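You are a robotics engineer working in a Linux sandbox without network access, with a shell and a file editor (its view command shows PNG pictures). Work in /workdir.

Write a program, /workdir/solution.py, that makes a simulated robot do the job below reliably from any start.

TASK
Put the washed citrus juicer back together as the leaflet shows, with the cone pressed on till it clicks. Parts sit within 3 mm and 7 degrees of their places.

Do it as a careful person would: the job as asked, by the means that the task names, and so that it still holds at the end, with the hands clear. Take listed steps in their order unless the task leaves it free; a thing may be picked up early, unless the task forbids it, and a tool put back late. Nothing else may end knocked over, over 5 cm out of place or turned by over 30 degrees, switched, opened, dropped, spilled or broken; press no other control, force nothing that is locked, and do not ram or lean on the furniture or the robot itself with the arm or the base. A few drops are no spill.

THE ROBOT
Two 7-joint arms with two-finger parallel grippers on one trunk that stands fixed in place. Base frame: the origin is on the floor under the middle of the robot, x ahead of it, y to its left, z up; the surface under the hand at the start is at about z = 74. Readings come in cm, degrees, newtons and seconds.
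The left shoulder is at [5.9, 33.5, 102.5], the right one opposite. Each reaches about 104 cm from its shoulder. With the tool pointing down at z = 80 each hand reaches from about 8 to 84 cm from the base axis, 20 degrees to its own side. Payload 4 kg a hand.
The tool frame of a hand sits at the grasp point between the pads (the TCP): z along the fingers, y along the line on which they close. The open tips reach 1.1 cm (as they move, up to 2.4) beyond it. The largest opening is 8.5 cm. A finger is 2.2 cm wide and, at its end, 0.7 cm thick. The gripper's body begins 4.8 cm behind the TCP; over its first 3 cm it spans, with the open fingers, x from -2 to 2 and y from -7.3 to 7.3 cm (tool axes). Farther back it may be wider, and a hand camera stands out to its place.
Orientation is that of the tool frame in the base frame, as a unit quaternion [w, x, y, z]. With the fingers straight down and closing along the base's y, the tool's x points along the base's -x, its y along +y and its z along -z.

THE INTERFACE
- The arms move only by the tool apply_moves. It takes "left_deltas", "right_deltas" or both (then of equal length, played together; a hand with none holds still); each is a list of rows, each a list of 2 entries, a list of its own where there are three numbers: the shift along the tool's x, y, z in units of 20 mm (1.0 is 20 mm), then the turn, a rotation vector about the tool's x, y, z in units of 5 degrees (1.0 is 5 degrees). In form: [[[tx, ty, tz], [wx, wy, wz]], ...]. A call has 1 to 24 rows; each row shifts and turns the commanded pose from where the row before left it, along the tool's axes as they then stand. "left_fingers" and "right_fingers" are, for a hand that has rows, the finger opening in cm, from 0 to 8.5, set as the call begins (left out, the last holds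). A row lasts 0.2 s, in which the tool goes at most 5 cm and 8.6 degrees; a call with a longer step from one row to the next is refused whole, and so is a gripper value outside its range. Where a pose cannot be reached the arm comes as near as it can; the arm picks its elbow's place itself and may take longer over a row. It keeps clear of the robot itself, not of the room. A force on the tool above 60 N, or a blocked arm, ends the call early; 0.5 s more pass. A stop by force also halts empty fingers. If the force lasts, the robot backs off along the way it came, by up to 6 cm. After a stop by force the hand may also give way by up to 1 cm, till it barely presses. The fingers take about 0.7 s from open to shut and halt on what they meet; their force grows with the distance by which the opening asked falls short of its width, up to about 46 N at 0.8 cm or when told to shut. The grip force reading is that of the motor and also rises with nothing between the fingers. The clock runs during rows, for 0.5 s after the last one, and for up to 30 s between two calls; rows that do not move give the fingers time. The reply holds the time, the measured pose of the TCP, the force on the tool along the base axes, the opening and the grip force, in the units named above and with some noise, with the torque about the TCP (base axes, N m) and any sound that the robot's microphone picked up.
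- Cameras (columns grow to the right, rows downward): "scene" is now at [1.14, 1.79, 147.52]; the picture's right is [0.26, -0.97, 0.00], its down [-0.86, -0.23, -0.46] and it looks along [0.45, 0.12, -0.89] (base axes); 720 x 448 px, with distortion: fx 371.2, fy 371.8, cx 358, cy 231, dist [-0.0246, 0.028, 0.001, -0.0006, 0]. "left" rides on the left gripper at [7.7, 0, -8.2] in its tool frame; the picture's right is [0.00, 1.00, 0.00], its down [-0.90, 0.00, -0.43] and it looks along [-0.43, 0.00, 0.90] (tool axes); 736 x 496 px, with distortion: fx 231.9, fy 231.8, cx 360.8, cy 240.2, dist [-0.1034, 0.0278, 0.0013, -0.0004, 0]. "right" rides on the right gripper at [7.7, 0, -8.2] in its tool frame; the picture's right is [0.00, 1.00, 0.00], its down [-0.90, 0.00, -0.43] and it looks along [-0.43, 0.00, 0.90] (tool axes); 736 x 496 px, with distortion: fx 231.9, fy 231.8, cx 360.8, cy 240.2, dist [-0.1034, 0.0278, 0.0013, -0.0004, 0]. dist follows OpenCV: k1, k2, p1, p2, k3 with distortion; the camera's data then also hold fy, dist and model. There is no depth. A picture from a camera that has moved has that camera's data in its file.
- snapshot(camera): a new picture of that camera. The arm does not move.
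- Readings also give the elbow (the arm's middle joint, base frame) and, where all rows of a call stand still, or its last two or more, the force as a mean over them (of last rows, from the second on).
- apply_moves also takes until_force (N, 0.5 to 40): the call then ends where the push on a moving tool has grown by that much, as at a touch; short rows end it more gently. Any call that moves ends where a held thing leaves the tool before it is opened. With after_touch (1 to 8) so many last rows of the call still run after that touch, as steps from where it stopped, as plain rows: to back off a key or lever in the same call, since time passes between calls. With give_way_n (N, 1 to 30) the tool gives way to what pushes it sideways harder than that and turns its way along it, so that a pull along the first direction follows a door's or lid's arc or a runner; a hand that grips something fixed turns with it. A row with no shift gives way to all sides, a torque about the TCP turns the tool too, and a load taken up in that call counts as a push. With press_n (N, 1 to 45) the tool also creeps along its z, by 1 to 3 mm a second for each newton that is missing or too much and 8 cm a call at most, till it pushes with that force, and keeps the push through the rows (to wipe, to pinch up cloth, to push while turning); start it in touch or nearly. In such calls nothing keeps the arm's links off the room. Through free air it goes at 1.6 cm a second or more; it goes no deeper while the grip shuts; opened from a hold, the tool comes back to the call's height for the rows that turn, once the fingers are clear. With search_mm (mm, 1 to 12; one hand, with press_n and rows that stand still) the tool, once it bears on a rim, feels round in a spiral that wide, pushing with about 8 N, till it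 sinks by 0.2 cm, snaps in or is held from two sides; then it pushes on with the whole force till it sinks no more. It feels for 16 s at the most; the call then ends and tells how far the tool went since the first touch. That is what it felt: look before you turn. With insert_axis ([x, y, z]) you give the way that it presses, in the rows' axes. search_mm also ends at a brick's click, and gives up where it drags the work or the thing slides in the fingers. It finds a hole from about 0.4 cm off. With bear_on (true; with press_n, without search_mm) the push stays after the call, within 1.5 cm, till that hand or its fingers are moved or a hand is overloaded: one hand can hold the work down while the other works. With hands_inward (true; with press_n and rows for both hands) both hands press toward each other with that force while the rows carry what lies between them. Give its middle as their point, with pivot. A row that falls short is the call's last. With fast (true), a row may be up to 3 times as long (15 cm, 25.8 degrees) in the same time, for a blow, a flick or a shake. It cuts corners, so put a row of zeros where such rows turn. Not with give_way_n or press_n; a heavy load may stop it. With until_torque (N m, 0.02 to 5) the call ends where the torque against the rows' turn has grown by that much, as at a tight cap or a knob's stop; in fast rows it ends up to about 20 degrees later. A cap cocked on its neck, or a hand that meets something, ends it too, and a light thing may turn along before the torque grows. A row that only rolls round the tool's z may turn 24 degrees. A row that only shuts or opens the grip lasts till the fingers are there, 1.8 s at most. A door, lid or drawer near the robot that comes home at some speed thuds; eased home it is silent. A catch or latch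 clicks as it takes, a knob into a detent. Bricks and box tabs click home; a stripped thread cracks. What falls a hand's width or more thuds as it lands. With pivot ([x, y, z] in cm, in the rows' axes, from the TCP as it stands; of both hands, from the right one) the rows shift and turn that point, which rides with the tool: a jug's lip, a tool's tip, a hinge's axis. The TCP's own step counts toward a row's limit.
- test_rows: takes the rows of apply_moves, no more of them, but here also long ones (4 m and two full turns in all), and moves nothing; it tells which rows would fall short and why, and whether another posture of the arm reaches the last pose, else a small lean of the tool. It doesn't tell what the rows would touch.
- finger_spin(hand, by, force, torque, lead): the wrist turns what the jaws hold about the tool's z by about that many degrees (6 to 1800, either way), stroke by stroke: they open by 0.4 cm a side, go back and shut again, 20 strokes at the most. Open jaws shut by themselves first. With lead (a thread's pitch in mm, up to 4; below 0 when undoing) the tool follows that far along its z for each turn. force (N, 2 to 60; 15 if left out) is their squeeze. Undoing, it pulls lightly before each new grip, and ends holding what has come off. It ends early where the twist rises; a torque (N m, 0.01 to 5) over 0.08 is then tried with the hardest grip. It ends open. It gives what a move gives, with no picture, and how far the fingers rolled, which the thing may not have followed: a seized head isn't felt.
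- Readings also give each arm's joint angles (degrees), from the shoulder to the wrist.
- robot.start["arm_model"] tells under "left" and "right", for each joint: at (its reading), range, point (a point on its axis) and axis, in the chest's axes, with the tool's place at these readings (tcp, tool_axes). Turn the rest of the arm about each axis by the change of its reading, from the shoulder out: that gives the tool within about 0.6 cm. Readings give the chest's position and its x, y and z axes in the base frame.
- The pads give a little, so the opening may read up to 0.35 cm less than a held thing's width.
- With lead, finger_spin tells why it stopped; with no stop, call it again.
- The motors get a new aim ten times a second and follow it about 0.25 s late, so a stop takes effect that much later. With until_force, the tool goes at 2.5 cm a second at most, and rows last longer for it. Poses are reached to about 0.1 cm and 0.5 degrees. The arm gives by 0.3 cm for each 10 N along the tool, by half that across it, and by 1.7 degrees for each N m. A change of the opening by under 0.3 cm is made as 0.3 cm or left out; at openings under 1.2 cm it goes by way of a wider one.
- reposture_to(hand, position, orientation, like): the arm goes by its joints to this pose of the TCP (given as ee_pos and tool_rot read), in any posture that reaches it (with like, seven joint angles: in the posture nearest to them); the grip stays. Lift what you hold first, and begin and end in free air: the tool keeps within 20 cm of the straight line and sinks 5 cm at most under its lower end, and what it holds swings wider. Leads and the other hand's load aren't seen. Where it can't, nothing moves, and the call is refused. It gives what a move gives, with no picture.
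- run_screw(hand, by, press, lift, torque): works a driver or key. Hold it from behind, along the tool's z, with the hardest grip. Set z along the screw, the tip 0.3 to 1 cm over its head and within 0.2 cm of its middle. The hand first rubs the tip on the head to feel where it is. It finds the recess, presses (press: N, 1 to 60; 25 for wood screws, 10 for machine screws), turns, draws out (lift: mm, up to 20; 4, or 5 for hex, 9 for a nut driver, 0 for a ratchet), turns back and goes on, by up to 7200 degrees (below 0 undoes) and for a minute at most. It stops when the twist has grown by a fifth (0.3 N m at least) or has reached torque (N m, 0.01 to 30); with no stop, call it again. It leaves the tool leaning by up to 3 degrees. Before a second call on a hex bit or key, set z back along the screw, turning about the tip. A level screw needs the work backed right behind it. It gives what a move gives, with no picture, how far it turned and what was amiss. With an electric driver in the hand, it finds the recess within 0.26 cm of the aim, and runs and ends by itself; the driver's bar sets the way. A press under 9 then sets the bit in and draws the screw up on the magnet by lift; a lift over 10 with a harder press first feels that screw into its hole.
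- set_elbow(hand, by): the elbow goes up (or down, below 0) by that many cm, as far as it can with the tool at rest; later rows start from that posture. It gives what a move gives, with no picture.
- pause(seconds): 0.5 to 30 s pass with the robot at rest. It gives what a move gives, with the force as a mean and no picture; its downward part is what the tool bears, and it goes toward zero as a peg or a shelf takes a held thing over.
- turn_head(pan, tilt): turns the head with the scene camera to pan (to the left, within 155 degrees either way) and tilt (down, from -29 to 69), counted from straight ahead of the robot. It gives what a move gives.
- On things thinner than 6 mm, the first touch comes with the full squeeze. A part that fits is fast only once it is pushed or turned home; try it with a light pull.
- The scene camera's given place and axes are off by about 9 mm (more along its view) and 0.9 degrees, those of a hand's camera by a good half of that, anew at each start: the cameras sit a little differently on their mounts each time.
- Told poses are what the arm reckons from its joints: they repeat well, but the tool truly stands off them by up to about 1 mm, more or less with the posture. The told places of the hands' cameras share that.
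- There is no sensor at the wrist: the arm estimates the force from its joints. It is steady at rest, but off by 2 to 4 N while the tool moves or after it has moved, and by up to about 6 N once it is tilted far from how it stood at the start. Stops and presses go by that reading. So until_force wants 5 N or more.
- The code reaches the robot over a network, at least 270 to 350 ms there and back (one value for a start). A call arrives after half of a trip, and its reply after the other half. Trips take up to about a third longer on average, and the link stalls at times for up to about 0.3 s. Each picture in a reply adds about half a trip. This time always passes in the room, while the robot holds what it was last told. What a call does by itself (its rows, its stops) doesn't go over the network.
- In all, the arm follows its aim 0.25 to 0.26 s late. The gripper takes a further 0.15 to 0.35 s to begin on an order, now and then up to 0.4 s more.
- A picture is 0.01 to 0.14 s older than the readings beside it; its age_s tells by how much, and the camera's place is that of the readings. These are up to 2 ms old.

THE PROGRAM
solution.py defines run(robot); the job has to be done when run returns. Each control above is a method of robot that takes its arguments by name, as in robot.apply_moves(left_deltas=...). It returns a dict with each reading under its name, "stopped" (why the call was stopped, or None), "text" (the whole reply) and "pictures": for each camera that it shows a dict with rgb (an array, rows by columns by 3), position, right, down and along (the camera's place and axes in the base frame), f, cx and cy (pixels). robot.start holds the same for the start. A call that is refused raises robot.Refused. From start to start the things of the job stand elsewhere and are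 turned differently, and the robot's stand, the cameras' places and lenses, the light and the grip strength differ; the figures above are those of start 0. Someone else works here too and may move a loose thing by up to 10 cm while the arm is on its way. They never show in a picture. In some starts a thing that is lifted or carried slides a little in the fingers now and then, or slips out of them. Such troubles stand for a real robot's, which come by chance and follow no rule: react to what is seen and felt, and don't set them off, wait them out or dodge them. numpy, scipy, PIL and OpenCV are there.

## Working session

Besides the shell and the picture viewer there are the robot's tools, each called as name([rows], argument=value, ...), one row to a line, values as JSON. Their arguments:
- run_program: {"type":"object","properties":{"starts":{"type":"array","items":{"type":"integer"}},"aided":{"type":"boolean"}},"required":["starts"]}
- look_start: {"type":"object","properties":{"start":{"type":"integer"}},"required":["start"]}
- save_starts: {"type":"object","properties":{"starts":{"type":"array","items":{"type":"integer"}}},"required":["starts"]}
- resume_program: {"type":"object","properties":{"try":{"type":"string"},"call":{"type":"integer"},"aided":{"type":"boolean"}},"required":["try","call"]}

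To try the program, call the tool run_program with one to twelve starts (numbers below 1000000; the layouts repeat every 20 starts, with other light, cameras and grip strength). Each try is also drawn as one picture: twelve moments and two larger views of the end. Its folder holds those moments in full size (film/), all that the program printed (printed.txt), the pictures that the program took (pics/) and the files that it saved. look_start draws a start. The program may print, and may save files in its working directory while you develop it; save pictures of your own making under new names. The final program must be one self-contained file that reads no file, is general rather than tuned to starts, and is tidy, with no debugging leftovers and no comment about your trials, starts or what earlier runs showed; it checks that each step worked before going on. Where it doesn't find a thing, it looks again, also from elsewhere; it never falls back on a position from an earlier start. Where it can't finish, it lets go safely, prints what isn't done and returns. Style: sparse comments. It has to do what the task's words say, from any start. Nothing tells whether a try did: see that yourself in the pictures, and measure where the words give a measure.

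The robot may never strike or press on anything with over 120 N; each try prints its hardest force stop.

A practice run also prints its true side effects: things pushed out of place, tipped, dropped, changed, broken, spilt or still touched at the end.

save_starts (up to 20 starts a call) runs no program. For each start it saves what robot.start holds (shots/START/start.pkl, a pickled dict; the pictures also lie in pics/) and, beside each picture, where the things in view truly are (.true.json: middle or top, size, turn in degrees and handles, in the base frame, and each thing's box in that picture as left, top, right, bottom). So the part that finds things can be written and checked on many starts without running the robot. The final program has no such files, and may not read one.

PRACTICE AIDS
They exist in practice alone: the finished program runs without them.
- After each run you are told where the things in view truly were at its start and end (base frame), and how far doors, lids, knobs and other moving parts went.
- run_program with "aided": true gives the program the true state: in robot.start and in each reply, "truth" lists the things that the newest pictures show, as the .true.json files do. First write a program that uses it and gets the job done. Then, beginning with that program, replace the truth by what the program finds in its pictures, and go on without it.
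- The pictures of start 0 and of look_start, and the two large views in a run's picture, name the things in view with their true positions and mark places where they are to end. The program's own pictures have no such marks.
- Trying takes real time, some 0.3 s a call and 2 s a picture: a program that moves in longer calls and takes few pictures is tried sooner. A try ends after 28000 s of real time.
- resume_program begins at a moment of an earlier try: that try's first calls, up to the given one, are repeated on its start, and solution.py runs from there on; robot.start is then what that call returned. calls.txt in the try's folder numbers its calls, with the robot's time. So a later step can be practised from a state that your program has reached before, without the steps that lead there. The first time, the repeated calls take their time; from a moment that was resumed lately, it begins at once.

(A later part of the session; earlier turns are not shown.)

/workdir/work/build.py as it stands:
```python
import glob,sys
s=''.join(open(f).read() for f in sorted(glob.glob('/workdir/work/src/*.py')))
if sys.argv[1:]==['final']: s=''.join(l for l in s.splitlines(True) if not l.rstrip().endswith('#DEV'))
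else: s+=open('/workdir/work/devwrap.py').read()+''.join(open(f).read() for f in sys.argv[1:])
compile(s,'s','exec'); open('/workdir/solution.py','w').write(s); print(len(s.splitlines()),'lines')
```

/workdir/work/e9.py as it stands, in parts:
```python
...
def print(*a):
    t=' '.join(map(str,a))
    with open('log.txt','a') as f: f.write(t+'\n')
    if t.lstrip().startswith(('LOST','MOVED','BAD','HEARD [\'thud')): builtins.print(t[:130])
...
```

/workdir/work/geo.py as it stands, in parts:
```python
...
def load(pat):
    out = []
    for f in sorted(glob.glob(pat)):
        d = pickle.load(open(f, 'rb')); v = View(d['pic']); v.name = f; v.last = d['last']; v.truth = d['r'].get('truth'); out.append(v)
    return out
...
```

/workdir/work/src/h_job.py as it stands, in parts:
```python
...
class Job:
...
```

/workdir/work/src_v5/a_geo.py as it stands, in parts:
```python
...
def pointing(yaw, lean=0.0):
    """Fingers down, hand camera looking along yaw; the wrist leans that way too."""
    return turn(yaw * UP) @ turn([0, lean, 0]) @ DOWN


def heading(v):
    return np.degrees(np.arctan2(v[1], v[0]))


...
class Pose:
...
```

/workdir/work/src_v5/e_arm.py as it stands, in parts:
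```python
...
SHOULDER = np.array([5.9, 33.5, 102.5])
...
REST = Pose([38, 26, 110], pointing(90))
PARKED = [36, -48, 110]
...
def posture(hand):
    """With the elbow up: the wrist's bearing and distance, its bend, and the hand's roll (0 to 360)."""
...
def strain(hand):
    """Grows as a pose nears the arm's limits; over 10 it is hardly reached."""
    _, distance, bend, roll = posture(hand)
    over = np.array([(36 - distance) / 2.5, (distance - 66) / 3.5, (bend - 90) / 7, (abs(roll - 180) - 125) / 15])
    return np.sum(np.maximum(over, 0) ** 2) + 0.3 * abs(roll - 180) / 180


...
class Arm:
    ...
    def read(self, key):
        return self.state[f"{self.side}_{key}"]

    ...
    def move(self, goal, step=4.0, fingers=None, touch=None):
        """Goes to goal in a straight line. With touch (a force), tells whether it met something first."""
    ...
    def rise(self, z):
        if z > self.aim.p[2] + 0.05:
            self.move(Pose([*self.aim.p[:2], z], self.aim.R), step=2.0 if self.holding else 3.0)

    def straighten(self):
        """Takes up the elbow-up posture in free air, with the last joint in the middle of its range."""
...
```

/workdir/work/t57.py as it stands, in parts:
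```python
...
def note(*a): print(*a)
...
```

```bash
cd /workdir; for s in 160 163 167 168; do echo "== $s"; tail -7 runs/040_start$s/log.txt | cut -c1-200; tail -6 runs/040_start$s/calls.txt | tr '\n' ';'; echo; done; grep -h short runs/040_start157/log.txt | cut -c1-200; python - <<'E'
import pickle
s=pickle.load(open('/workdir/shots/0/start.pkl','rb'))
for j in s['arm_model']['left']['joints'] if isinstance(s['arm_model']['left'],dict) and 'joints' in s['arm_model']['left'] else [s['arm_model']['left']]: print(j)
print({k:v for k,v in s['arm_model']['left'].items() if k!='joints'})
E
```

```text
== 160
 33 289.6    track cone 0.82 e[-0.04 0.02 -0.03]t0.2/0
 34 294.7    track cone 0.70 e[-0.05 -0.00 -0.01]t0.2/0
 34 297.4    shut cone 5.40
 34 297.4 SABOTAGE side [40.99 40.06 77.30] 35.71
 34 309.1 short [38.89 38.86 94.10] [38.83 25.30 94.48] 16.38 [19.60 56.50 -76.00 144.70 73.60 117.40 -164.80] None
 34 309.1 MISSED cone the arm could not get there
 34 333.3 end cpu 43.36 calls 142.00
137 316.4 s apply_moves;138 322.0 s apply_moves;139 325.8 s apply_moves;140 327.4 s apply_moves;141 329.7 s apply_moves;142 333.3 s apply_moves;
== 163
 44 355.4    track cone 0.56 e[-0.09 0.00 -0.11]t12.0/12
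 44 358.0    shut cone 5.49
 44 358.0 SABOTAGE side [49.22 19.41 77.30] 22.98
 44 371.2 short [50.53 21.67 77.88] [50.40 20.95 87.64] 9.91 [-28.30 78.70 -35.50 62.50 -25.50 99.20 131.20] stopped in row 6 (left hand): the arm was blocked; the commanded pose is now the measured o
 44 371.2 MISSED cone the arm could not get there
 44 372.4 short [50.40 20.95 106.00] [50.36 20.98 88.47] 17.57 [-28.60 78.00 -35.90 63.00 -25.80 99.40 130.80] stopped in row 2 (left hand): the arm was blocked; the commanded pose is now the measured
 44 391.8 end cpu 79.39 calls 167.00
162 379.8 s apply_moves;163 381.6 s apply_moves;164 385.0 s apply_moves;165 386.4 s apply_moves;166 387.8 s apply_moves;167 391.8 s apply_moves;
== 167
 51 451.9    track cone 0.80 e[0.06 0.12 0.02]t121.2/121
 52 457.1    track cone 0.74 e[0.02 0.11 0.04]t121.1/121
 52 459.8    shut cone 5.55
 52 475.7 short [32.37 -15.20 94.92] [53.32 13.14 98.52] 42.72 [-11.30 23.70 -58.30 125.90 -78.00 -41.40 17.70] None
 52 475.7 MISSED cone the arm could not get there
 52 504.6 short [38.00 26.00 110.00] [37.92 27.11 109.27] 2.59 [-35.20 57.90 -127.60 95.60 -129.90 -117.20 175.70] None
 52 504.6 end cpu 104.26 calls 193.00
188 489.1 s apply_moves;189 492.3 s apply_moves;190 493.8 s apply_moves;191 495.9 s apply_moves;192 501.5 s apply_moves;193 504.6 s apply_moves;
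== 168
 51 499.4    track cone 0.79 e[-0.06 0.04 -0.06]t0.3/0
 52 504.8    track cone 0.80 e[-0.06 0.05 -0.04]t0.4/0
 52 507.8    shut cone 5.44
 52 507.8 SABOTAGE side [48.60 24.00 77.30] 15.64
 52 515.7 short [48.59 26.32 94.37] [47.97 24.71 94.80] 2.39 [-63.60 95.50 -103.00 101.10 38.20 64.10 58.20] stopped in row 16 (left hand): the arm was blocked (upper arm on something outside); the co
 52 515.7 MISSED cone the arm could not get there
 52 539.1 end cpu 90.12 calls 207.00
202 522.5 s apply_moves;203 528.2 s apply_moves;204 532.2 s apply_moves;205 533.7 s apply_moves;206 536.0 s apply_moves;207 539.1 s apply_moves;
 44 395.8 short [32.91 -4.31 77.58] [33.08 -4.55 89.17] 11.63 [50.00 63.40 47.90 138.30 -109.60 117.10 175.20] None
 66 663.2 short [38.00 26.00 110.00] [39.39 25.02 108.09] 3.70 [-30.60 60.00 -125.80 94.50 -127.20 -117.20 175.20] None
{'at': [-7.51, 21.68, -27.48, 88.54, 10.38, 72.32, 158.62], 'range': [[-175.0, 175.0], [-126.0, 126.0], [-175.0, 175.0], [2.0, 145.0], [-175.0, 175.0], [-117.0, 117.0], [-175.0, 175.0]], 'point': [[6.0, 33.0, -12.84], [5.93, 33.53, 0.0], [13.55, 35.18, 19.55], [21.06, 35.6, 39.21], [39.34, 27.74, 32.98], [48.73, 24.03, 29.76], [48.72, 24.04, 13.01]], 'axis': [[0.0, 0.0, -1.0], [-0.1306, 0.9914, 0.0], [0.3663, 0.0483, 0.9293], [0.3092, 0.9356, -0.1705], [0.8866, -0.3485, -0.304], [0.3661, 0.9306, 0.0011], [0.0, 0.0012, -1.0]], 'slides': [False, False, False, False, False, False, False], 'tcp': [48.73, 24.05, -1.19], 'tool_axes': [[-1.0, 0.0017, 0.0], [0.0017, 1.0, 0.0012], [0.0, 0.0012, -1.0]]}
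{'at': [-7.51, 21.68, -27.48, 88.54, 10.38, 72.32, 158.62], 'range': [[-175.0, 175.0], [-126.0, 126.0], [-175.0, 175.0], [2.0, 145.0], [-175.0, 175.0], [-117.0, 117.0], [-175.0, 175.0]], 'point': [[6.0, 33.0, -12.84], [5.93, 33.53, 0.0], [13.55, 35.18, 19.55], [21.06, 35.6, 39.21], [39.34, 27.74, 32.98], [48.73, 24.03, 29.76], [48.72, 24.04, 13.01]], 'axis': [[0.0, 0.0, -1.0], [-0.1306, 0.9914, 0.0], [0.3663, 0.0483, 0.9293], [0.3092, 0.9356, -0.1705], [0.8866, -0.3485, -0.304], [0.3661, 0.9306, 0.0011], [0.0, 0.0012, -1.0]], 'slides': [False, False, False, False, False, False, False], 'tcp': [48.73, 24.05, -1.19], 'tool_axes': [[-1.0, 0.0017, 0.0], [0.0017, 1.0, 0.0012], [0.0, 0.0012, -1.0]]}
```

```bash
cd /workdir && cat > work/x8.py <<'E'

def _run(robot):
    job = Job(robot); arm = job.arm
    other = Arm(robot, "right"); other.rise(PARKED[2]); other.move(Pose(PARKED, other.aim.R)); arm.straighten()
    for P in ([33, -8, 91], [44, 38, 91]):
        P = np.array(P, float); bear = heading(P - SHOULDER)
        for rel in (60, 90, 120, 150, 170, 190, 210, 240, 270, 300):
            for sign in (1, -1):
                yaw = bear + rel + (180 if sign < 0 else 0); hand = Pose(P, pointing(yaw, 55 * sign)); w = P - 31 * hand.axis
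                if w[0] > 58 or w[1] > 56 or w[1] < -30 or abs(posture(Pose(P, pointing(yaw)))[3] - 180) > 150: continue
                out = []
                try:
                    for g in (Pose(P, pointing(yaw)), hand, Pose(P, pointing(yaw))):
                        arm.move(g); out.append('%s e%d' % (np.round(arm.read('joint angles')).astype(int).tolist(), arm.read('elbow')[2]))
                except Stuck:
                    out.append('STUCK %s' % np.round(arm.read('joint angles')).astype(int).tolist())
                note('   ', P[:2], rel, sign, 'strain', strain(hand), np.round(posture(hand)), ' | '.join(out[1:]))
                try: arm.straighten()
                except Exception as e:
                    note('   refused', str(e)[:40])
                    try: arm.move(REST); arm.straighten()
                    except Exception as e: note('   again', str(e)[:40], arm.read('joint angles'))
E
python work/build.py work/x8.py
```

```text
1391 lines
```

run_program(starts=[11], aided=true)

```text
start 11: the program ran to its end; ended at 419 s after 116 calls; force stops 0; side effects: none; picture: runs/041_start11/film.png
truly, at the start (base frame, cm): juicer motor base middle [54.8, 5.8, 77.9], turned -85.0 degrees; drive spindle middle [36.5, 25.4, 78.8], turned -112.0 degrees; juice jug middle [39.4, -15.9, 77.4], turned -128.0 degrees; pulp strainer middle [55.6, 32.4, 75.5], turned -82.0 degrees; dust cover middle [34.6, 9.7, 77.8], turned -180.0 degrees; reamer cone middle [42.0, 38.4, 76.6], turned 70.0 degrees; spindle holder middle [36.5, 25.4, 75.0], turned -112.0 degrees; ice pack middle [39.5, -46.5, 75.1], turned -90.0 degrees; short divider middle [52.3, -55.0, 77.4], turned -90.0 degrees; long divider middle [56.4,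 -55.0, 77.4], turned -90.0 degrees; peg rack middle [54.5, -55.0, 75.5], turned -90.0 degrees; dressing pot middle [40.5, -56.0, 76.0], turned -90.0 degrees; leaflet middle [80.1, -0.6, 87.3], turned -85.0 degrees
truly, at the end (base frame, cm): juicer motor base middle [54.8, 5.8, 77.9], turned -85.0 degrees; drive spindle middle [36.5, 25.4, 78.8], turned -112.0 degrees; juice jug middle [39.4, -15.9, 77.4], turned -128.0 degrees; pulp strainer middle [55.6, 32.4, 75.5], turned -82.0 degrees; dust cover middle [34.6, 9.7, 77.8], turned -180.0 degrees; reamer cone middle [42.0, 38.4, 76.6], turned 70.0 degrees; spindle holder middle [36.5, 25.4, 75.0], turned -112.0 degrees; ice pack middle [39.5, -46.5, 75.1], turned -90.0 degrees; dressing pot middle [40.5, -56.0, 76.0], turned -90.0 degrees; short divider middle [52.3, -55.0, 77.4], turned -90.0 degrees; long divider middle [56.4, -55.0, 77.4], turned -90.0 degrees; peg rack middle [54.5, -55.0, 75.5], turned -90.0 degrees
```

```bash
cd /workdir && grep -v short runs/041_start11/log.txt | cut -c11-220 | sed 's/\.00//g; s/, / /g'
```

```text
    [33 -8] 90 1 strain 0.96 [-30 56 84 42] [8 58 -42 81 -18 70 116] e125 | [43 34 -21 89 13 60 80] e137
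    [33 -8] 90 -1 strain 0.07 [-30 56 84 222] [22 50 -13 82 -40 79 -47] e129 | [61 32 7 90 -5 59 -86] e138
    [33 -8] 120 1 strain 0.59 [-26 43 64 46] [-9 54 -56 109 -24 32 107] e127 | [46 33 -16 89 10 59 52] e137
    [33 -8] 120 -1 strain 0.08 [-26 43 64 226] [6 43 -29 109 -54 46 -47] e133 | [60 32 5 90 -3 59 -117] e138
    [33 -8] 150 1 strain 4.05 [-32 31 43 212] [-13 53 -67 132 -8 -15 69] e128 | [51 32 -8 89 5 59 26] e138
    [33 -8] 150 -1 strain 6.68 [-32 31 43 32] [-15 60 -74 132 -33 -19 -83] e123 | [63 32 10 90 -6 59 -145] e138
    [33 -8] 170 1 strain 16.91 [-47 26 30 194] [22 32 -32 142 6 -42 18] e138 | [53 32 -6 89 4 59 7] e138
    [33 -8] 190 1 strain 16.91 [-67 26 30 166] [101 34 47 144 7 -42 -31] e137 | [53 32 -6 89 4 59 -13] e138
    [33 -8] 210 1 strain 4.05 [-82 31 43 148] [116 37 48 135 -46 -24 -8] e135 | [84 37 45 90 -28 65 -6] e135
    [33 -8] 240 1 strain 0.59 [-88 43 64 314] [97 38 14 111 64 54 -140] e135 | [45 33 -19 89 12 60 -70] e137
    [33 -8] 240 -1 strain 0.08 [-88 43 64 134] [93 38 7 111 67 57 38] e135 | [41 34 -25 89 16 60 107] e137
    [33 -8] 270 1 strain 0.96 [-84 56 84 318] [93 50 16 84 38 77 -132] e129 | [54 32 -4 90 3 59 -92] e138
    [33 -8] 270 -1 strain 0.07 [-84 56 84 138] [84 49 0 83 48 84 41] e129 | [44 34 -21 89 13 60 79] e137
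    [44 38] 150 1 strain 32.99 [45 22 49 209] [-58 21 -23 145 -106 34 163] e141 | [-1 19 8 111 -3 50 34] e142
    [44 38] 150 -1 strain 36.26 [45 22 49 29] [-61 21 -26 145 -106 33 -16] e141 | [-3 20 7 110 -3 50 -146] e142
    [44 38] 170 1 strain 67.90 [25 15 33 198] STUCK [-78 38 -85 145 -66 -32 86]
    [44 38] 190 1 strain 67.90 [-12 15 33 162] STUCK [41 10 47 145 -1 -7 -12]
    [44 38] 210 1 strain 32.99 [-31 22 49 151] STUCK [75 32 78 145 16 -6 -62]
    [44 38] 210 -1 strain 36.26 [-31 22 49 331] STUCK [77 35 82 145 48 -9 86]
    [44 38] 240 1 strain 2.08 [-34 34 66 323] [78 52 70 128 16 26 -101] e128 | [19 22 36 111 -16 52 -42] e141
    [44 38] 240 -1 strain 0.48 [-34 34 66 143] [73 44 58 128 39 30 55] e132 | [1 20 11 111 -5 50 126] e142
    [44 38] 270 1 strain 2.30 [-27 46 82 326] [53 47 42 105 23 63 -127] e130 | [12 20 26 111 -11 51 -78] e141
    [44 38] 270 -1 strain 0.06 [-27 46 82 146] [41 42 22 104 35 70 40] e133 | [-2 19 8 111 -3 50 94] e142
end cpu 0.78 calls 116
```

```bash
cd /workdir; ls; ls work work/src; wc -l work/src/*; cat work/src/h_job.py
```

```text
pics
runs
shots
solution.py
start0
work
work:
a.png
b.png
build.py
c.png
c1.py
c2.py
c3.py
cal0.npy
col.py
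col2.py
crop.py
dev.py
devwrap.py
e1.py
e2.py
e3.py
e4.py
e5.py
e6.py
e7.py
e8.py
e9.py
ed.py
final_a.py
final_b.py
geo.py
joints.py
lg.sh
lib0.py
lib1.py
lib2.py
m0.png
m1.png
m2.png
m3.png
m4.png
mont.py
o.png
res.py
show.py
src
src_v1
src_v2
src_v3
src_v4
src_v5
summ.py
t1.py
t2.py
t20.py
t21.py
t22.py
t23.py
t24.py
t25.py
t26.py
t27.py
t28.py
t29.py
t3.py
t30.py
t31.py
t32.py
t33.py
t34.py
t35.py
t36.py
t37.py
t38.py
t39.py
t4.py
t40.py
t41.py
t42.py
t43.py
t44.py
t5.py
t50.py
t51.py
t52.py
t53.py
t54.py
t55.py
t56.py
t57.py
t58.py
t6.py
t7.py
t8.py
tl.py
u1.py
u10.py
u2.py
u3.py
u4.py
u5.py
u6.py
u7.py
u8.py
u9.py
v138.png
x1.py
x2.py
x3.py
x4.py
x5.py
x6.py
x7.py
x7m.py
x8.py

work/src:
a_geo.py
b_view.py
c_fit.py
d_parts.py
e_arm.py
f_bench.py
h_job.py
  105 work/src/a_geo.py
   90 work/src/b_view.py
   92 work/src/c_fit.py
  222 work/src/d_parts.py
  186 work/src/e_arm.py
  130 work/src/f_bench.py
  503 work/src/h_job.py
 1328 total


# ---------------------------------------------------------------- the job

ORDER = ["spindle", "jug", "strainer", "cone", "cover"]
GUIDES = {"spindle": "base", "jug": "base", "strainer": "base", "cone": "strainer", "cover": "strainer"}
PLAY = {"jug": 0.2, "strainer": 0.2, "cover": 0.26}
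SLIDES = {"spindle": (4.5, [0.15, 0.05, 0.4, 0.5, 0.7, 0.5])}   # it can slide far, but hangs straight
CLEARANCE = 1.8
CLICK = 0.15


class Job:
    def __init__(self, robot):
        self.robot = robot
        self.arm = Arm(robot, "left")
        self.bench = Bench()
        self.hand_camera, self.head_camera = (Camera(robot.start["pictures"][k]) for k in ("left", "scene"))
        self.name = None
        self.held = None
        self.taken = None
        self.clicked = False

    # ---- getting about

    def travel(self, over, fingers=None, z=0.0):
        """Goes to a pose above the given one, high enough to pass over everything."""
        arm = self.arm
        centres, radii = hand_spheres(arm.read("opening") if fingers is None else fingers)
        if arm.holding:
            load = self.held(body(self.name))
            centres, radii = np.vstack([centres, load]), np.r_[radii, np.zeros(len(load))]
        hang = max(np.max(radii - centres @ R[2]) for R in frames_between(arm.aim.R, over.R, 4))
        floor = self.bench.top(self.name if arm.holding else None) + CLEARANCE + hang
        arm.rise(floor)
        arm.move(Pose([*over.p[:2], max(floor, z)], over.R), 2.5 if arm.holding else 4.0, fingers)

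    def look(self):
        picture = self.robot.snapshot(camera="left")["pictures"]["left"]
        return View(picture, self.hand_camera, self.arm.pose.p, self.arm.read("opening"))

    def overview(self):
        return View(self.robot.snapshot(camera="scene")["pictures"]["scene"], self.head_camera)

    # ---- finding things

    def level_of(self, name):
        return TABLE + (PARTS[name].seat if name in self.bench.stacked else 0.4 * (name == "spindle"))

    def standing(self, name, pose):
        return pose.tilt < 4 and abs(pose.p[2] - self.level_of(name)) < (0.25 if name == "spindle" else 0.5)

    def track(self, name, view, reach):
        """Refines a standing part's pose. One view can only confirm that of a stray part."""
        known = self.bench.poses[name]
        spread = [0.6, 0.6, 0.1, 0.7, 0.7, 4 * (name == "jug")]
        pose, (share,) = fit(SHAPES[name], known, [view], spread, reach, floor=hidden_below(name, known))
        note("   track", name, share, err(name, pose))  #DEV
        if self.standing(name, known):
            return pose if share > PARTS[name].proof else None
        return known if share > 0.75 * PARTS[name].proof and length(pose.p - known.p) < 0.9 else None

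    def spot(self, name, view):
        """A part's pose, if the view shows it near where it was or plainly elsewhere."""
        known = self.bench.poses.get(name)
        if known and not self.standing(name, known):
            return self.track(name, view, (8, 4, 2.5, 1.5))
        for score, pose in sightings(name, view, self.level_of(name), known):
            near = known is not None and length((pose.p - known.p)[:2]) < 4
            if score > (0.2 if near else 0.55):
                note("   spot", name, score, err(name, pose))  #DEV
                return pose
        return None

    def refresh(self, view):
        for name in ORDER:
            known = self.bench.poses.get(name)
            if name not in self.bench.stacked + [self.name] and (not known or length(known.p - view.hand.p) < 36):
                if pose := self.spot(name, view):
                    self.bench.put(name, pose)

    def hunt(self, name, place):
        """Looks at a place from four sides for a part that stands or lies there."""
        bench, views = self.bench, []
        height = max(TABLE + 22, bench.stack_top() + PARTS[name].height + 6)
        for roll in (60, 140, 220, 300):
            yaw = heading(np.r_[place, 0] - SHOULDER) + roll
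            with suppress(Stuck):
                self.travel(Pose(within_reach(np.r_[place, height] - 2 * level(yaw)), pointing(yaw)), z=height)
                views.append(self.look())
        upright = sorted((found for view in views for found in sightings(name, view, self.level_of(name))),
                         key=lambda found: -found[0])
        if name in bench.stacked or len(views) < 2:
            return [pose for score, pose in upright[:1] if score > 0.5]
        on_top = [bench.seat(name, handle_heading(view, bench.seat(name).p)).shifted(0.4 * k * UP)
                  for k, view in enumerate(views)]
        starts = variants(name, [pose for _, pose in upright[:3]] + on_top + lumps(name, views, place))
        return confirmed(name, views, starts + (beside_spindle(bench.seat(name)) if name == "cone" else []))

    def guesses(self, name):
        """Poses that a part may have: the last one seen, then what other views suggest."""
        known = self.bench.poses.get(name)
        if known:
            yield known
            note("HUNT", name)  #DEV
            yield from self.hunt(name, known.p[:2])
        note("SEARCH", name)  #DEV
        self.travel(REST, z=REST.p[2])
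        yield from [pose for score, pose in sightings(name, self.overview(), self.level_of(name))[:2] if score > 0.4]
        for place in [(42, 12), (42, 38), (42, -10)]:
            yield from self.hunt(name, place)

    def survey(self):
        other = Arm(self.robot, "right")
        other.rise(PARKED[2])
        other.move(Pose(PARKED, other.aim.R))
        self.arm.straighten()
        view = self.overview()
        for name in PARTS:
            for _, pose in sightings(name, view, self.level_of(name))[:1]:
                note("survey", name, _, err(name, pose))  #DEV
                self.bench.put(name, pose)
        for guess in self.guesses("base"):
            self.bench.put("base", guess)
            with suppress(Stuck):
                if self.calibrate() or self.calibrate():
                    self.bench.mark_patch()
                    return
        raise Unfinished("the motor base was not found")

    def calibrate(self):
        """Looks at the base from four sides to learn how the hand camera sits on its mount."""
        views = []
        for roll, back, height in [(40, 1, 16), (130, 4, 13), (220, -3, 18), (300, 2, 14)]:
            known = self.bench.poses["base"]
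            yaw = heading(known.p - SHOULDER) + roll
            self.travel(Pose(known.p + back * level(yaw), pointing(yaw)), z=TABLE + height)
            views.append(self.look())
            pose = self.spot("base", views[-1])
            if pose is None:
                return False
            self.bench.put("base", pose)
            if len(views) > 1 and length(pose.p - known.p) > 2.5:
                note("MOVED base")  #DEV
                return False
        pose, shares = fit(SHAPES["base"], pose, views, [1, 1, 0, 0, 0, 0], (16, 10, 6, 3, 1.5, 1.5), calibrate=True)
        note("calibrated", self.hand_camera.mount, shares, err("base", pose))  #DEV
        np.save("mount.npy", self.hand_camera.mount)  #DEV
        if min(shares) < 0.5:
            self.hand_camera.mount[:] = 0
            return False
        self.hand_camera.slack = 0.15
        self.bench.put("base", pose)
        for view in views:
            self.refresh(view)
        return True

    # ---- taking a part

    def reach_for(self, name):
        """Brings the open hand down around a part. Gives None if it is not there, False if it has to be redone."""
        arm, bench = self.arm, self.bench
        self.travel(*bench.plan_grip(name, arm.aim), TABLE + 21)
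        view = self.look()
        pose = self.spot(name, view)
        if pose is None:
            return None
        bench.put(name, pose)
        self.refresh(view)
        grip, _ = bench.plan_grip(name, arm.aim)
        self.travel(grip, z=arm.aim.p[2])
        if arm.move(grip.shifted(6 * UP), step=2.0, touch=10):
            return False
        closer = self.track(name, self.look(), (12, 6, 3, 1.5))
        if closer is None or length(closer.p - pose.p) > 1.5:
            return False
        bench.put(name, closer)
        grip = grip.shifted(closer.p - pose.p)
        touched = any(arm.move(grip.shifted(height * UP), step=1.0, touch=8) for height in (4.5, 0))
        if touched and arm.pose.p[2] > grip.p[2] + 0.6:
            note("TOUCHED", name, arm.pose.p - grip.p)  #DEV
            bench.failed.append(grip)
            return False
        last = self.track(name, self.look(), (6, 3, 1.5))
        return bool(last and length(last.p - closer.p) < 0.7)

    def pick(self, name):
        arm, bench, part = self.arm, self.bench, PARTS[name]
        for guess in self.guesses(name):
            bench.put(name, guess)
            for _ in range(3):
                there = self.reach_for(name)
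                if there is not False:
                    break
                note("AGAIN", name)  #DEV
            if there:
                break
        else:
            raise Unfinished(f"the {name} was not found")
        opening = arm.read("opening")
        arm.set_fingers(0)
        note("   shut", name, arm.read("opening"))  #DEV
        if abs(arm.read("opening") - part.width) > 0.25:
            bench.failed.append(arm.pose)
            arm.set_fingers(opening)
            raise Missed(f"the {name} did not lie right between the fingers")
        arm.holding, self.taken = part.width, arm.pose
        self.held = arm.pose.inverse() @ bench.poses[name]
        self.held.p[1] -= self.held(part.pinch * UP)[1] + part.offset
        if name == "spindle" and bench.holder is None:
            bench.holder = bench.poses[name].p
        if part.radius > 5 and abs(bench.poses[name].p[2] - TABLE) < 0.5:
            bench.cleared.append(bench.poses[name].p)

    def let_go(self):
        self.arm.set_fingers(PARTS[self.name].width + 1.4)

    def put_back(self):
        """Sets the held part down where it was taken from."""
        self.travel(self.taken)
        self.arm.move(self.taken.shifted(-UP), step=0.5, touch=7)
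        self.let_go()

    def stand_cone_up(self):
        _, hand = self.bench.plan_footing(self.held)
        self.travel(hand)
        self.arm.lower(hand, self.held.p, [0.5, -1.8])   # it may swing upright between the pads
        note("STAND", self.arm.pose.p - hand.p, 180 - hand.tilt, posture(hand))  #DEV
        if self.arm.pose.p[2] > hand.p[2] + 1.5:
            raise Missed("the cone could not be stood up")
        self.let_go()
        self.bench.put("cone", Pose([*(hand @ self.held).p[:2], TABLE]))

    def measure_held(self, view):
        """Finds how the part lies in the fingers, allowing for a slide. Tells whether it was recognised."""
        pieces, pose = SHAPES[self.name], view.hand @ self.held
        pads = view.hand @ Pose([0, 0, PARTS[self.name].depth])
        firm, (share,) = fit(pieces, pose, [view], [0.12, 0.04, 0.12, 0.5, 0.7, 0.5], frame=pads)
        farthest, spread = SLIDES.get(self.name, (2.5, [0.3, 0.05, 0.4, 0.7, 3.0, 0.7]))
        slides = [fit(pieces, pose.shifted(-drop * UP), [view], spread, (12, 6, 3, 1.5), pads)
                  for drop in np.arange(-0.6, farthest, 0.6)]
        slid, (other,) = max(slides, key=lambda slide: slide[1])
        note("   held", self.name, share, err(self.name, firm), other, err(self.name, slid), "prior", err(self.name, pose))  #DEV
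        recognised = max(share, other) > PARTS[self.name].proof
        if recognised:
            self.held = view.hand.inverse() @ (slid if other > share + 0.1 else firm)
        return recognised

    # ---- putting it on the stack

    def find_stack(self, view):
        """Places the stack by the piece that guides the held part, if it is where it was."""
        guide = GUIDES[self.name]
        known = self.bench.poses[guide]
        pieces = SHAPES[guide] if self.name in ("spindle", "cone") else SHAPES[guide][:1]
        if self.name == "strainer":
            pieces = pieces + [("dark", points + PARTS["spindle"].seat * UP) for _, points in SHAPES["spindle"][1:]]
        pose, (share,) = fit(pieces, known, [view], [0.4, 0.4, 0.03, 0, 0, 0], (10, 6, 3, 1.5))
        note("   stack", guide, share, err(guide, pose), "shift", pose.p - known.p)  #DEV
        if share > 0.45 and length(pose.p - known.p) < 1.0:
            self.bench.put(guide, pose)
            return True
        return False

    def line_up(self):
        """Carries the part over the stack and returns the hand's pose that seats it."""
        bench, name = self.bench, self.name
        mark = "strainer" if "strainer" in bench.stacked else "base"
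        for guess in self.guesses(mark):
            bench.put(mark, guess)
            for _ in range(2):
                yaw = bench.plan_yaw(name, self.held, self.arm.aim)
                goal = bench.seat(name, yaw) @ self.held.inverse()
                self.travel(goal.shifted(PARTS[name].peek * level(heading(goal(self.held.p) - goal(LENS.p)))))
                view = self.look()
                self.measure_held(view)
                if name != "jug":   # the base shows through the jug
                    view.hide((view.hand @ self.held)(body(name)))
                if self.find_stack(view):
                    return bench.seat(name, yaw) @ self.held.inverse()
                pose = self.spot(mark, view)
                if pose is None:
                    break
                note("MOVED stack")  #DEV
                bench.put(mark, pose)
        raise Unfinished("the juicer was not found again")

    def excess(self):
        """How far above its seat the held part is."""
        return (self.arm.pose @ self.held).p[2] - TABLE - PARTS[self.name].seat

    def seated(self):
        """The strainer, held by its rim, can tip in the fingers, so the hand's height alone does not tell."""
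        if abs(self.excess()) < 0.35 and self.name != "strainer":
            return True
        self.arm.send([STILL])
        return self.measure_held(self.look()) and abs(self.excess()) < 0.4

    def sink(self, goal):
        """Lowers the held part onto the stack till it bears on something."""
        arm, part = self.arm, PARTS[self.name]
        entry = self.bench.stack_top() + 0.3 - TABLE - part.seat
        stops = [h for h in (2.4, 1.9, 1.2, 0.5) if h < entry - 0.4 and part.radius > 5]
        touched = arm.lower(goal, self.held.p, [entry + 0.45, entry, *stops, -0.9])
        note("   sink", touched, self.excess(), (arm.pose.p - goal.p)[:2], arm.read("wrist_force"))  #DEV
        if not touched or self.excess() > entry + 0.5:
            raise Missed(f"the {self.name} did not meet the stack where it should")

    def twist(self, angle, **options):
        """Turns the held part about the vertical while pressing it down."""
        arm, count = self.arm, int(abs(angle) / 3) + 2
        arm.press([[[0, 0, 0], (arm.pose.R[2] * angle / count / 5).tolist()]] * count,
                  pivot=self.held.p.tolist(), **options)
        note("   twist", angle, self.excess(), swing_twist(arm.pose.R)[1], str(arm.state["stopped"])[:40])  #DEV

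    def key_spindle(self):
        """Turns the hexagon till it drops in and bears, then back to the middle of its play."""
        cylinders, axis = self.bench.cylinders("spindle"), self.bench.poses["base"].p
        way = min((1, -1), key=lambda w: self.bench.effort(self.arm.aim.turned(66 * w * UP, axis), 2, cylinders, False))
        first, sunk = self.arm.pose, max(self.excess() - 0.4, 0.4)
        for _ in range(6):
            self.twist(way * 24, press_n=10, until_torque=0.15)
            if self.excess() < sunk or angle_between(self.arm.pose, first) > 62:
                break
        self.twist(-5 * way, press_n=14)
        if 0.3 < self.excess() < sunk:
            self.twist(-3 * way, press_n=18)
            self.twist(3 * way, press_n=18)

    def place(self, name):
        arm = self.arm
        goal = self.line_up()
        arm.sounds = ""
        self.sink(goal)
        if name == "spindle":
            self.key_spindle()
        seated = self.seated()
        if not seated and name != "strainer" and self.excess() > 0:
            arm.press([STILL] * 2, press_n=9, search_mm=4)
            note("FEEL", name, self.excess(), str(arm.state["stopped"])[25:90])  #DEV
            if name == "spindle":
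                self.key_spindle()
            seated = self.seated()
        if not seated:
            raise Missed(f"the {name} did not go down to its seat")
        self.bench.put(name, self.bench.seat(name, heading((arm.pose @ self.held).R[:, 0])))
        self.let_go()
        if name == "cover":
            self.centre_cover()

    def centre_cover(self):
        """Takes the knob again and slides the cover within its play, if it does not sit right over the cone."""
        arm, grip = self.arm, self.arm.pose
        for _ in range(2):
            self.travel(grip)
            view = self.look()
            (cover, share), (cone, other) = (self.fit_on_stack(name, view) for name in ("cover", "cone"))
            error = (cover.p - cone.p) * (1, 1, 0)
            if share < 0.6 or other < 0.3 or not 0.15 < length(error) < 0.5 or arm.lower(grip, np.zeros(3), [2, 1, 0]):
                return
            note("SLIDE cover", error)  #DEV
            arm.set_fingers(0)
            grip = grip.shifted(-error)
            for _ in range(2):
                arm.move(arm.aim.shifted((grip.p - arm.pose.p) * (1, 1, 0)), step=0.1)
            self.let_go()

    def fit_on_stack(self, name, view, give=0.0):
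        """Fits a part near its seat; with give it may also be raised and tilted.
        The cover's clear dome blends with the strainer's rim, so its knob alone tells its place."""
        seat = self.bench.poses[name]
        spread = [0.3, 0.3, give, 7 * give, 7 * give, 4 * (name == "jug")]
        pieces = SHAPES[name][:1] if name == "cover" and not give else SHAPES[name]
        pose, (share,) = fit(pieces, seat, [view], spread, (10, 6, 3, 1.5) if give else (6, 3, 1.5),
                             floor=hidden_below(name, seat))
        note("   on stack" if not give else "   loose", name, share, err(name, pose))  #DEV
        return pose, share

    def off_axis(self, name, pose, view):
        """Notes where a part sits relative to the spindle's axis, and tells how far from it that is."""
        bench = self.bench
        centre = "cone" if "cone" in bench.stacked else "spindle"
        found, share = self.fit_on_stack(centre, view)
        bench.put(centre, found if share > 0.3 else pose)
        bench.poses[name] = pose
        note("   off", name, (pose.p - bench.poses[centre].p)[:2])  #DEV
        return length((pose.p - bench.poses[centre].p)[:2])

    def check(self, name, leeway):
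        """Looks whether the part that was let go sits in its place, if in doubt also from aside."""
        bench, seat, proof = self.bench, self.bench.poses[name], PARTS[name].proof
        yaw = heading(seat.p - SHOULDER) + 120
        for over in (self.arm.aim, Pose(seat.p + 4 * level(yaw), pointing(yaw))):
            self.travel(over)
            view = self.look()
            (pose, share), (loose, better) = self.fit_on_stack(name, view), self.fit_on_stack(name, view, 0.3)
            if better > max(share + 0.12, proof) and loose.p[2] > seat.p[2] + 0.3 + leeway:
                bench.put(name, loose)
                raise Missed(f"the {name} sits too high")
            if share > proof and (name not in PLAY or self.off_axis(name, pose, view) < PLAY[name] + leeway):
                note("check", name)  #DEV
                bench.stacked.append(name)
                bench.put(name, pose)
                return
            note("DOUBT", name)  #DEV
        raise Missed(f"the {name} is not seen in its place")

    def push_tip(self):
        """Pushes on the cone's tip with shut fingers, harder and harder till it clicks."""
        arm, bench = self.arm, self.bench
        tip = np.r_[bench.poses["cone"].p[:2], bench.stack_top() + finger_reach(0)]
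        hand = Pose(tip, pointing(heading(tip - SHOULDER) + 180))
        self.travel(hand, 0)
        if arm.move(hand.shifted(-0.9 * UP), step=0.4, touch=7) and abs(arm.pose.p[2] - tip[2]) < 0.6:
            idle = arm.read("wrist_force")[2] - 2
            for _ in range(12):
                push = arm.read("wrist_force")[2] - idle
                if "snap" in arm.sounds or push > 50 or arm.pose.p[2] < tip[2] - 1:
                    break
                drift = (arm.pose.p - tip) * (1, 1, 0)
                goal = arm.aim.shifted(-0.6 * drift - UP * np.clip((54 - push) / 25, 0.15, 0.35))
                rows, arm.aim = arm.rows_to(goal, 0.12), goal
                if arm.send(rows):
                    break
                note("   press", arm.pose.p - tip, arm.read("wrist_force"), arm.sounds)  #DEV
        arm.move(hand.shifted(2 * UP), step=1.0)
        return "snap" in arm.sounds

    def press_cone(self):
        self.clicked = self.push_tip()
        if not self.clicked:
            note("NO CLICK")  #DEV
            for pose in self.hunt("strainer", self.bench.poses["strainer"].p[:2]):
                self.bench.put("strainer", pose)
            self.clicked = self.push_tip()
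        if not self.clicked:
            raise Unfinished("the cone did not click")
        self.bench.poses["cone"].p[2] -= CLICK

    def expect_fallen(self, name):
        """Takes a part that has left the fingers to be right below them, on the table or on the stack."""
        bench, place = self.bench, (self.arm.pose @ self.held).p[:2]
        over_stack = length(place - bench.poses["base"].p[:2]) < PARTS["base"].radius + PARTS[name].radius - 1
        bench.put(name, Pose([*place, bench.stack_top() if over_stack else self.level_of(name)]))
        self.arm.take(self.robot.pause(seconds=2))
        for pose in self.hunt(name, place) if over_stack else []:
            bench.put(name, pose)

    def add(self, name):
        self.name, self.bench.failed = name, []
        reason, leeway, tries = "", 0.0, 0
        for _ in range(10):
            try:
                if self.arm.holding and tries >= 2:
                    note("REGRIP", name)  #DEV
                    self.put_back()
                if not self.arm.holding:
                    tries = 0
                    self.pick(name)
                tries += 1
                if self.bench.tipped(name):
                    reason = "the cone did not stay upright"
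                    self.stand_cone_up()
                    continue
                self.place(name)
                return self.check(name, leeway)
            except Dropped:
                reason = f"the {name} slipped from the fingers"
                note("DROPPED", name, self.arm.pose.p, self.arm.sounds)  #DEV
                self.expect_fallen(name)
            except Missed as miss:
                reason, leeway = str(miss), min(leeway + 0.035, 0.1)
                note("MISSED", name, reason)  #DEV
                if isinstance(miss, Stuck):
                    self.bench.failed += 3 * [miss.goal]
                    self.arm.straighten()
        raise Unfinished(reason)

    def withdraw(self):
        """Sets down what is still held and moves the hand clear."""
        if self.arm.holding:
            with suppress(Missed, self.robot.Refused):
                self.put_back()
        with suppress(Missed, self.robot.Refused):
            self.travel(REST, z=REST.p[2])


def run(robot):
    job = Job(robot)
    try:
        job.survey()
        for name in ORDER:
            job.add(name)
            if name == "cone":
                job.press_cone()
    except (Missed, Unfinished, robot.Refused) as reason:
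        print(f"Stopped: {reason}.")
    job.withdraw()
    left = [name for name in ORDER if name not in job.bench.stacked]
    if left:
        print("Not in place:", ", ".join(left) + ".")
    if not job.clicked:
        print("The cone is not pressed home.")
```

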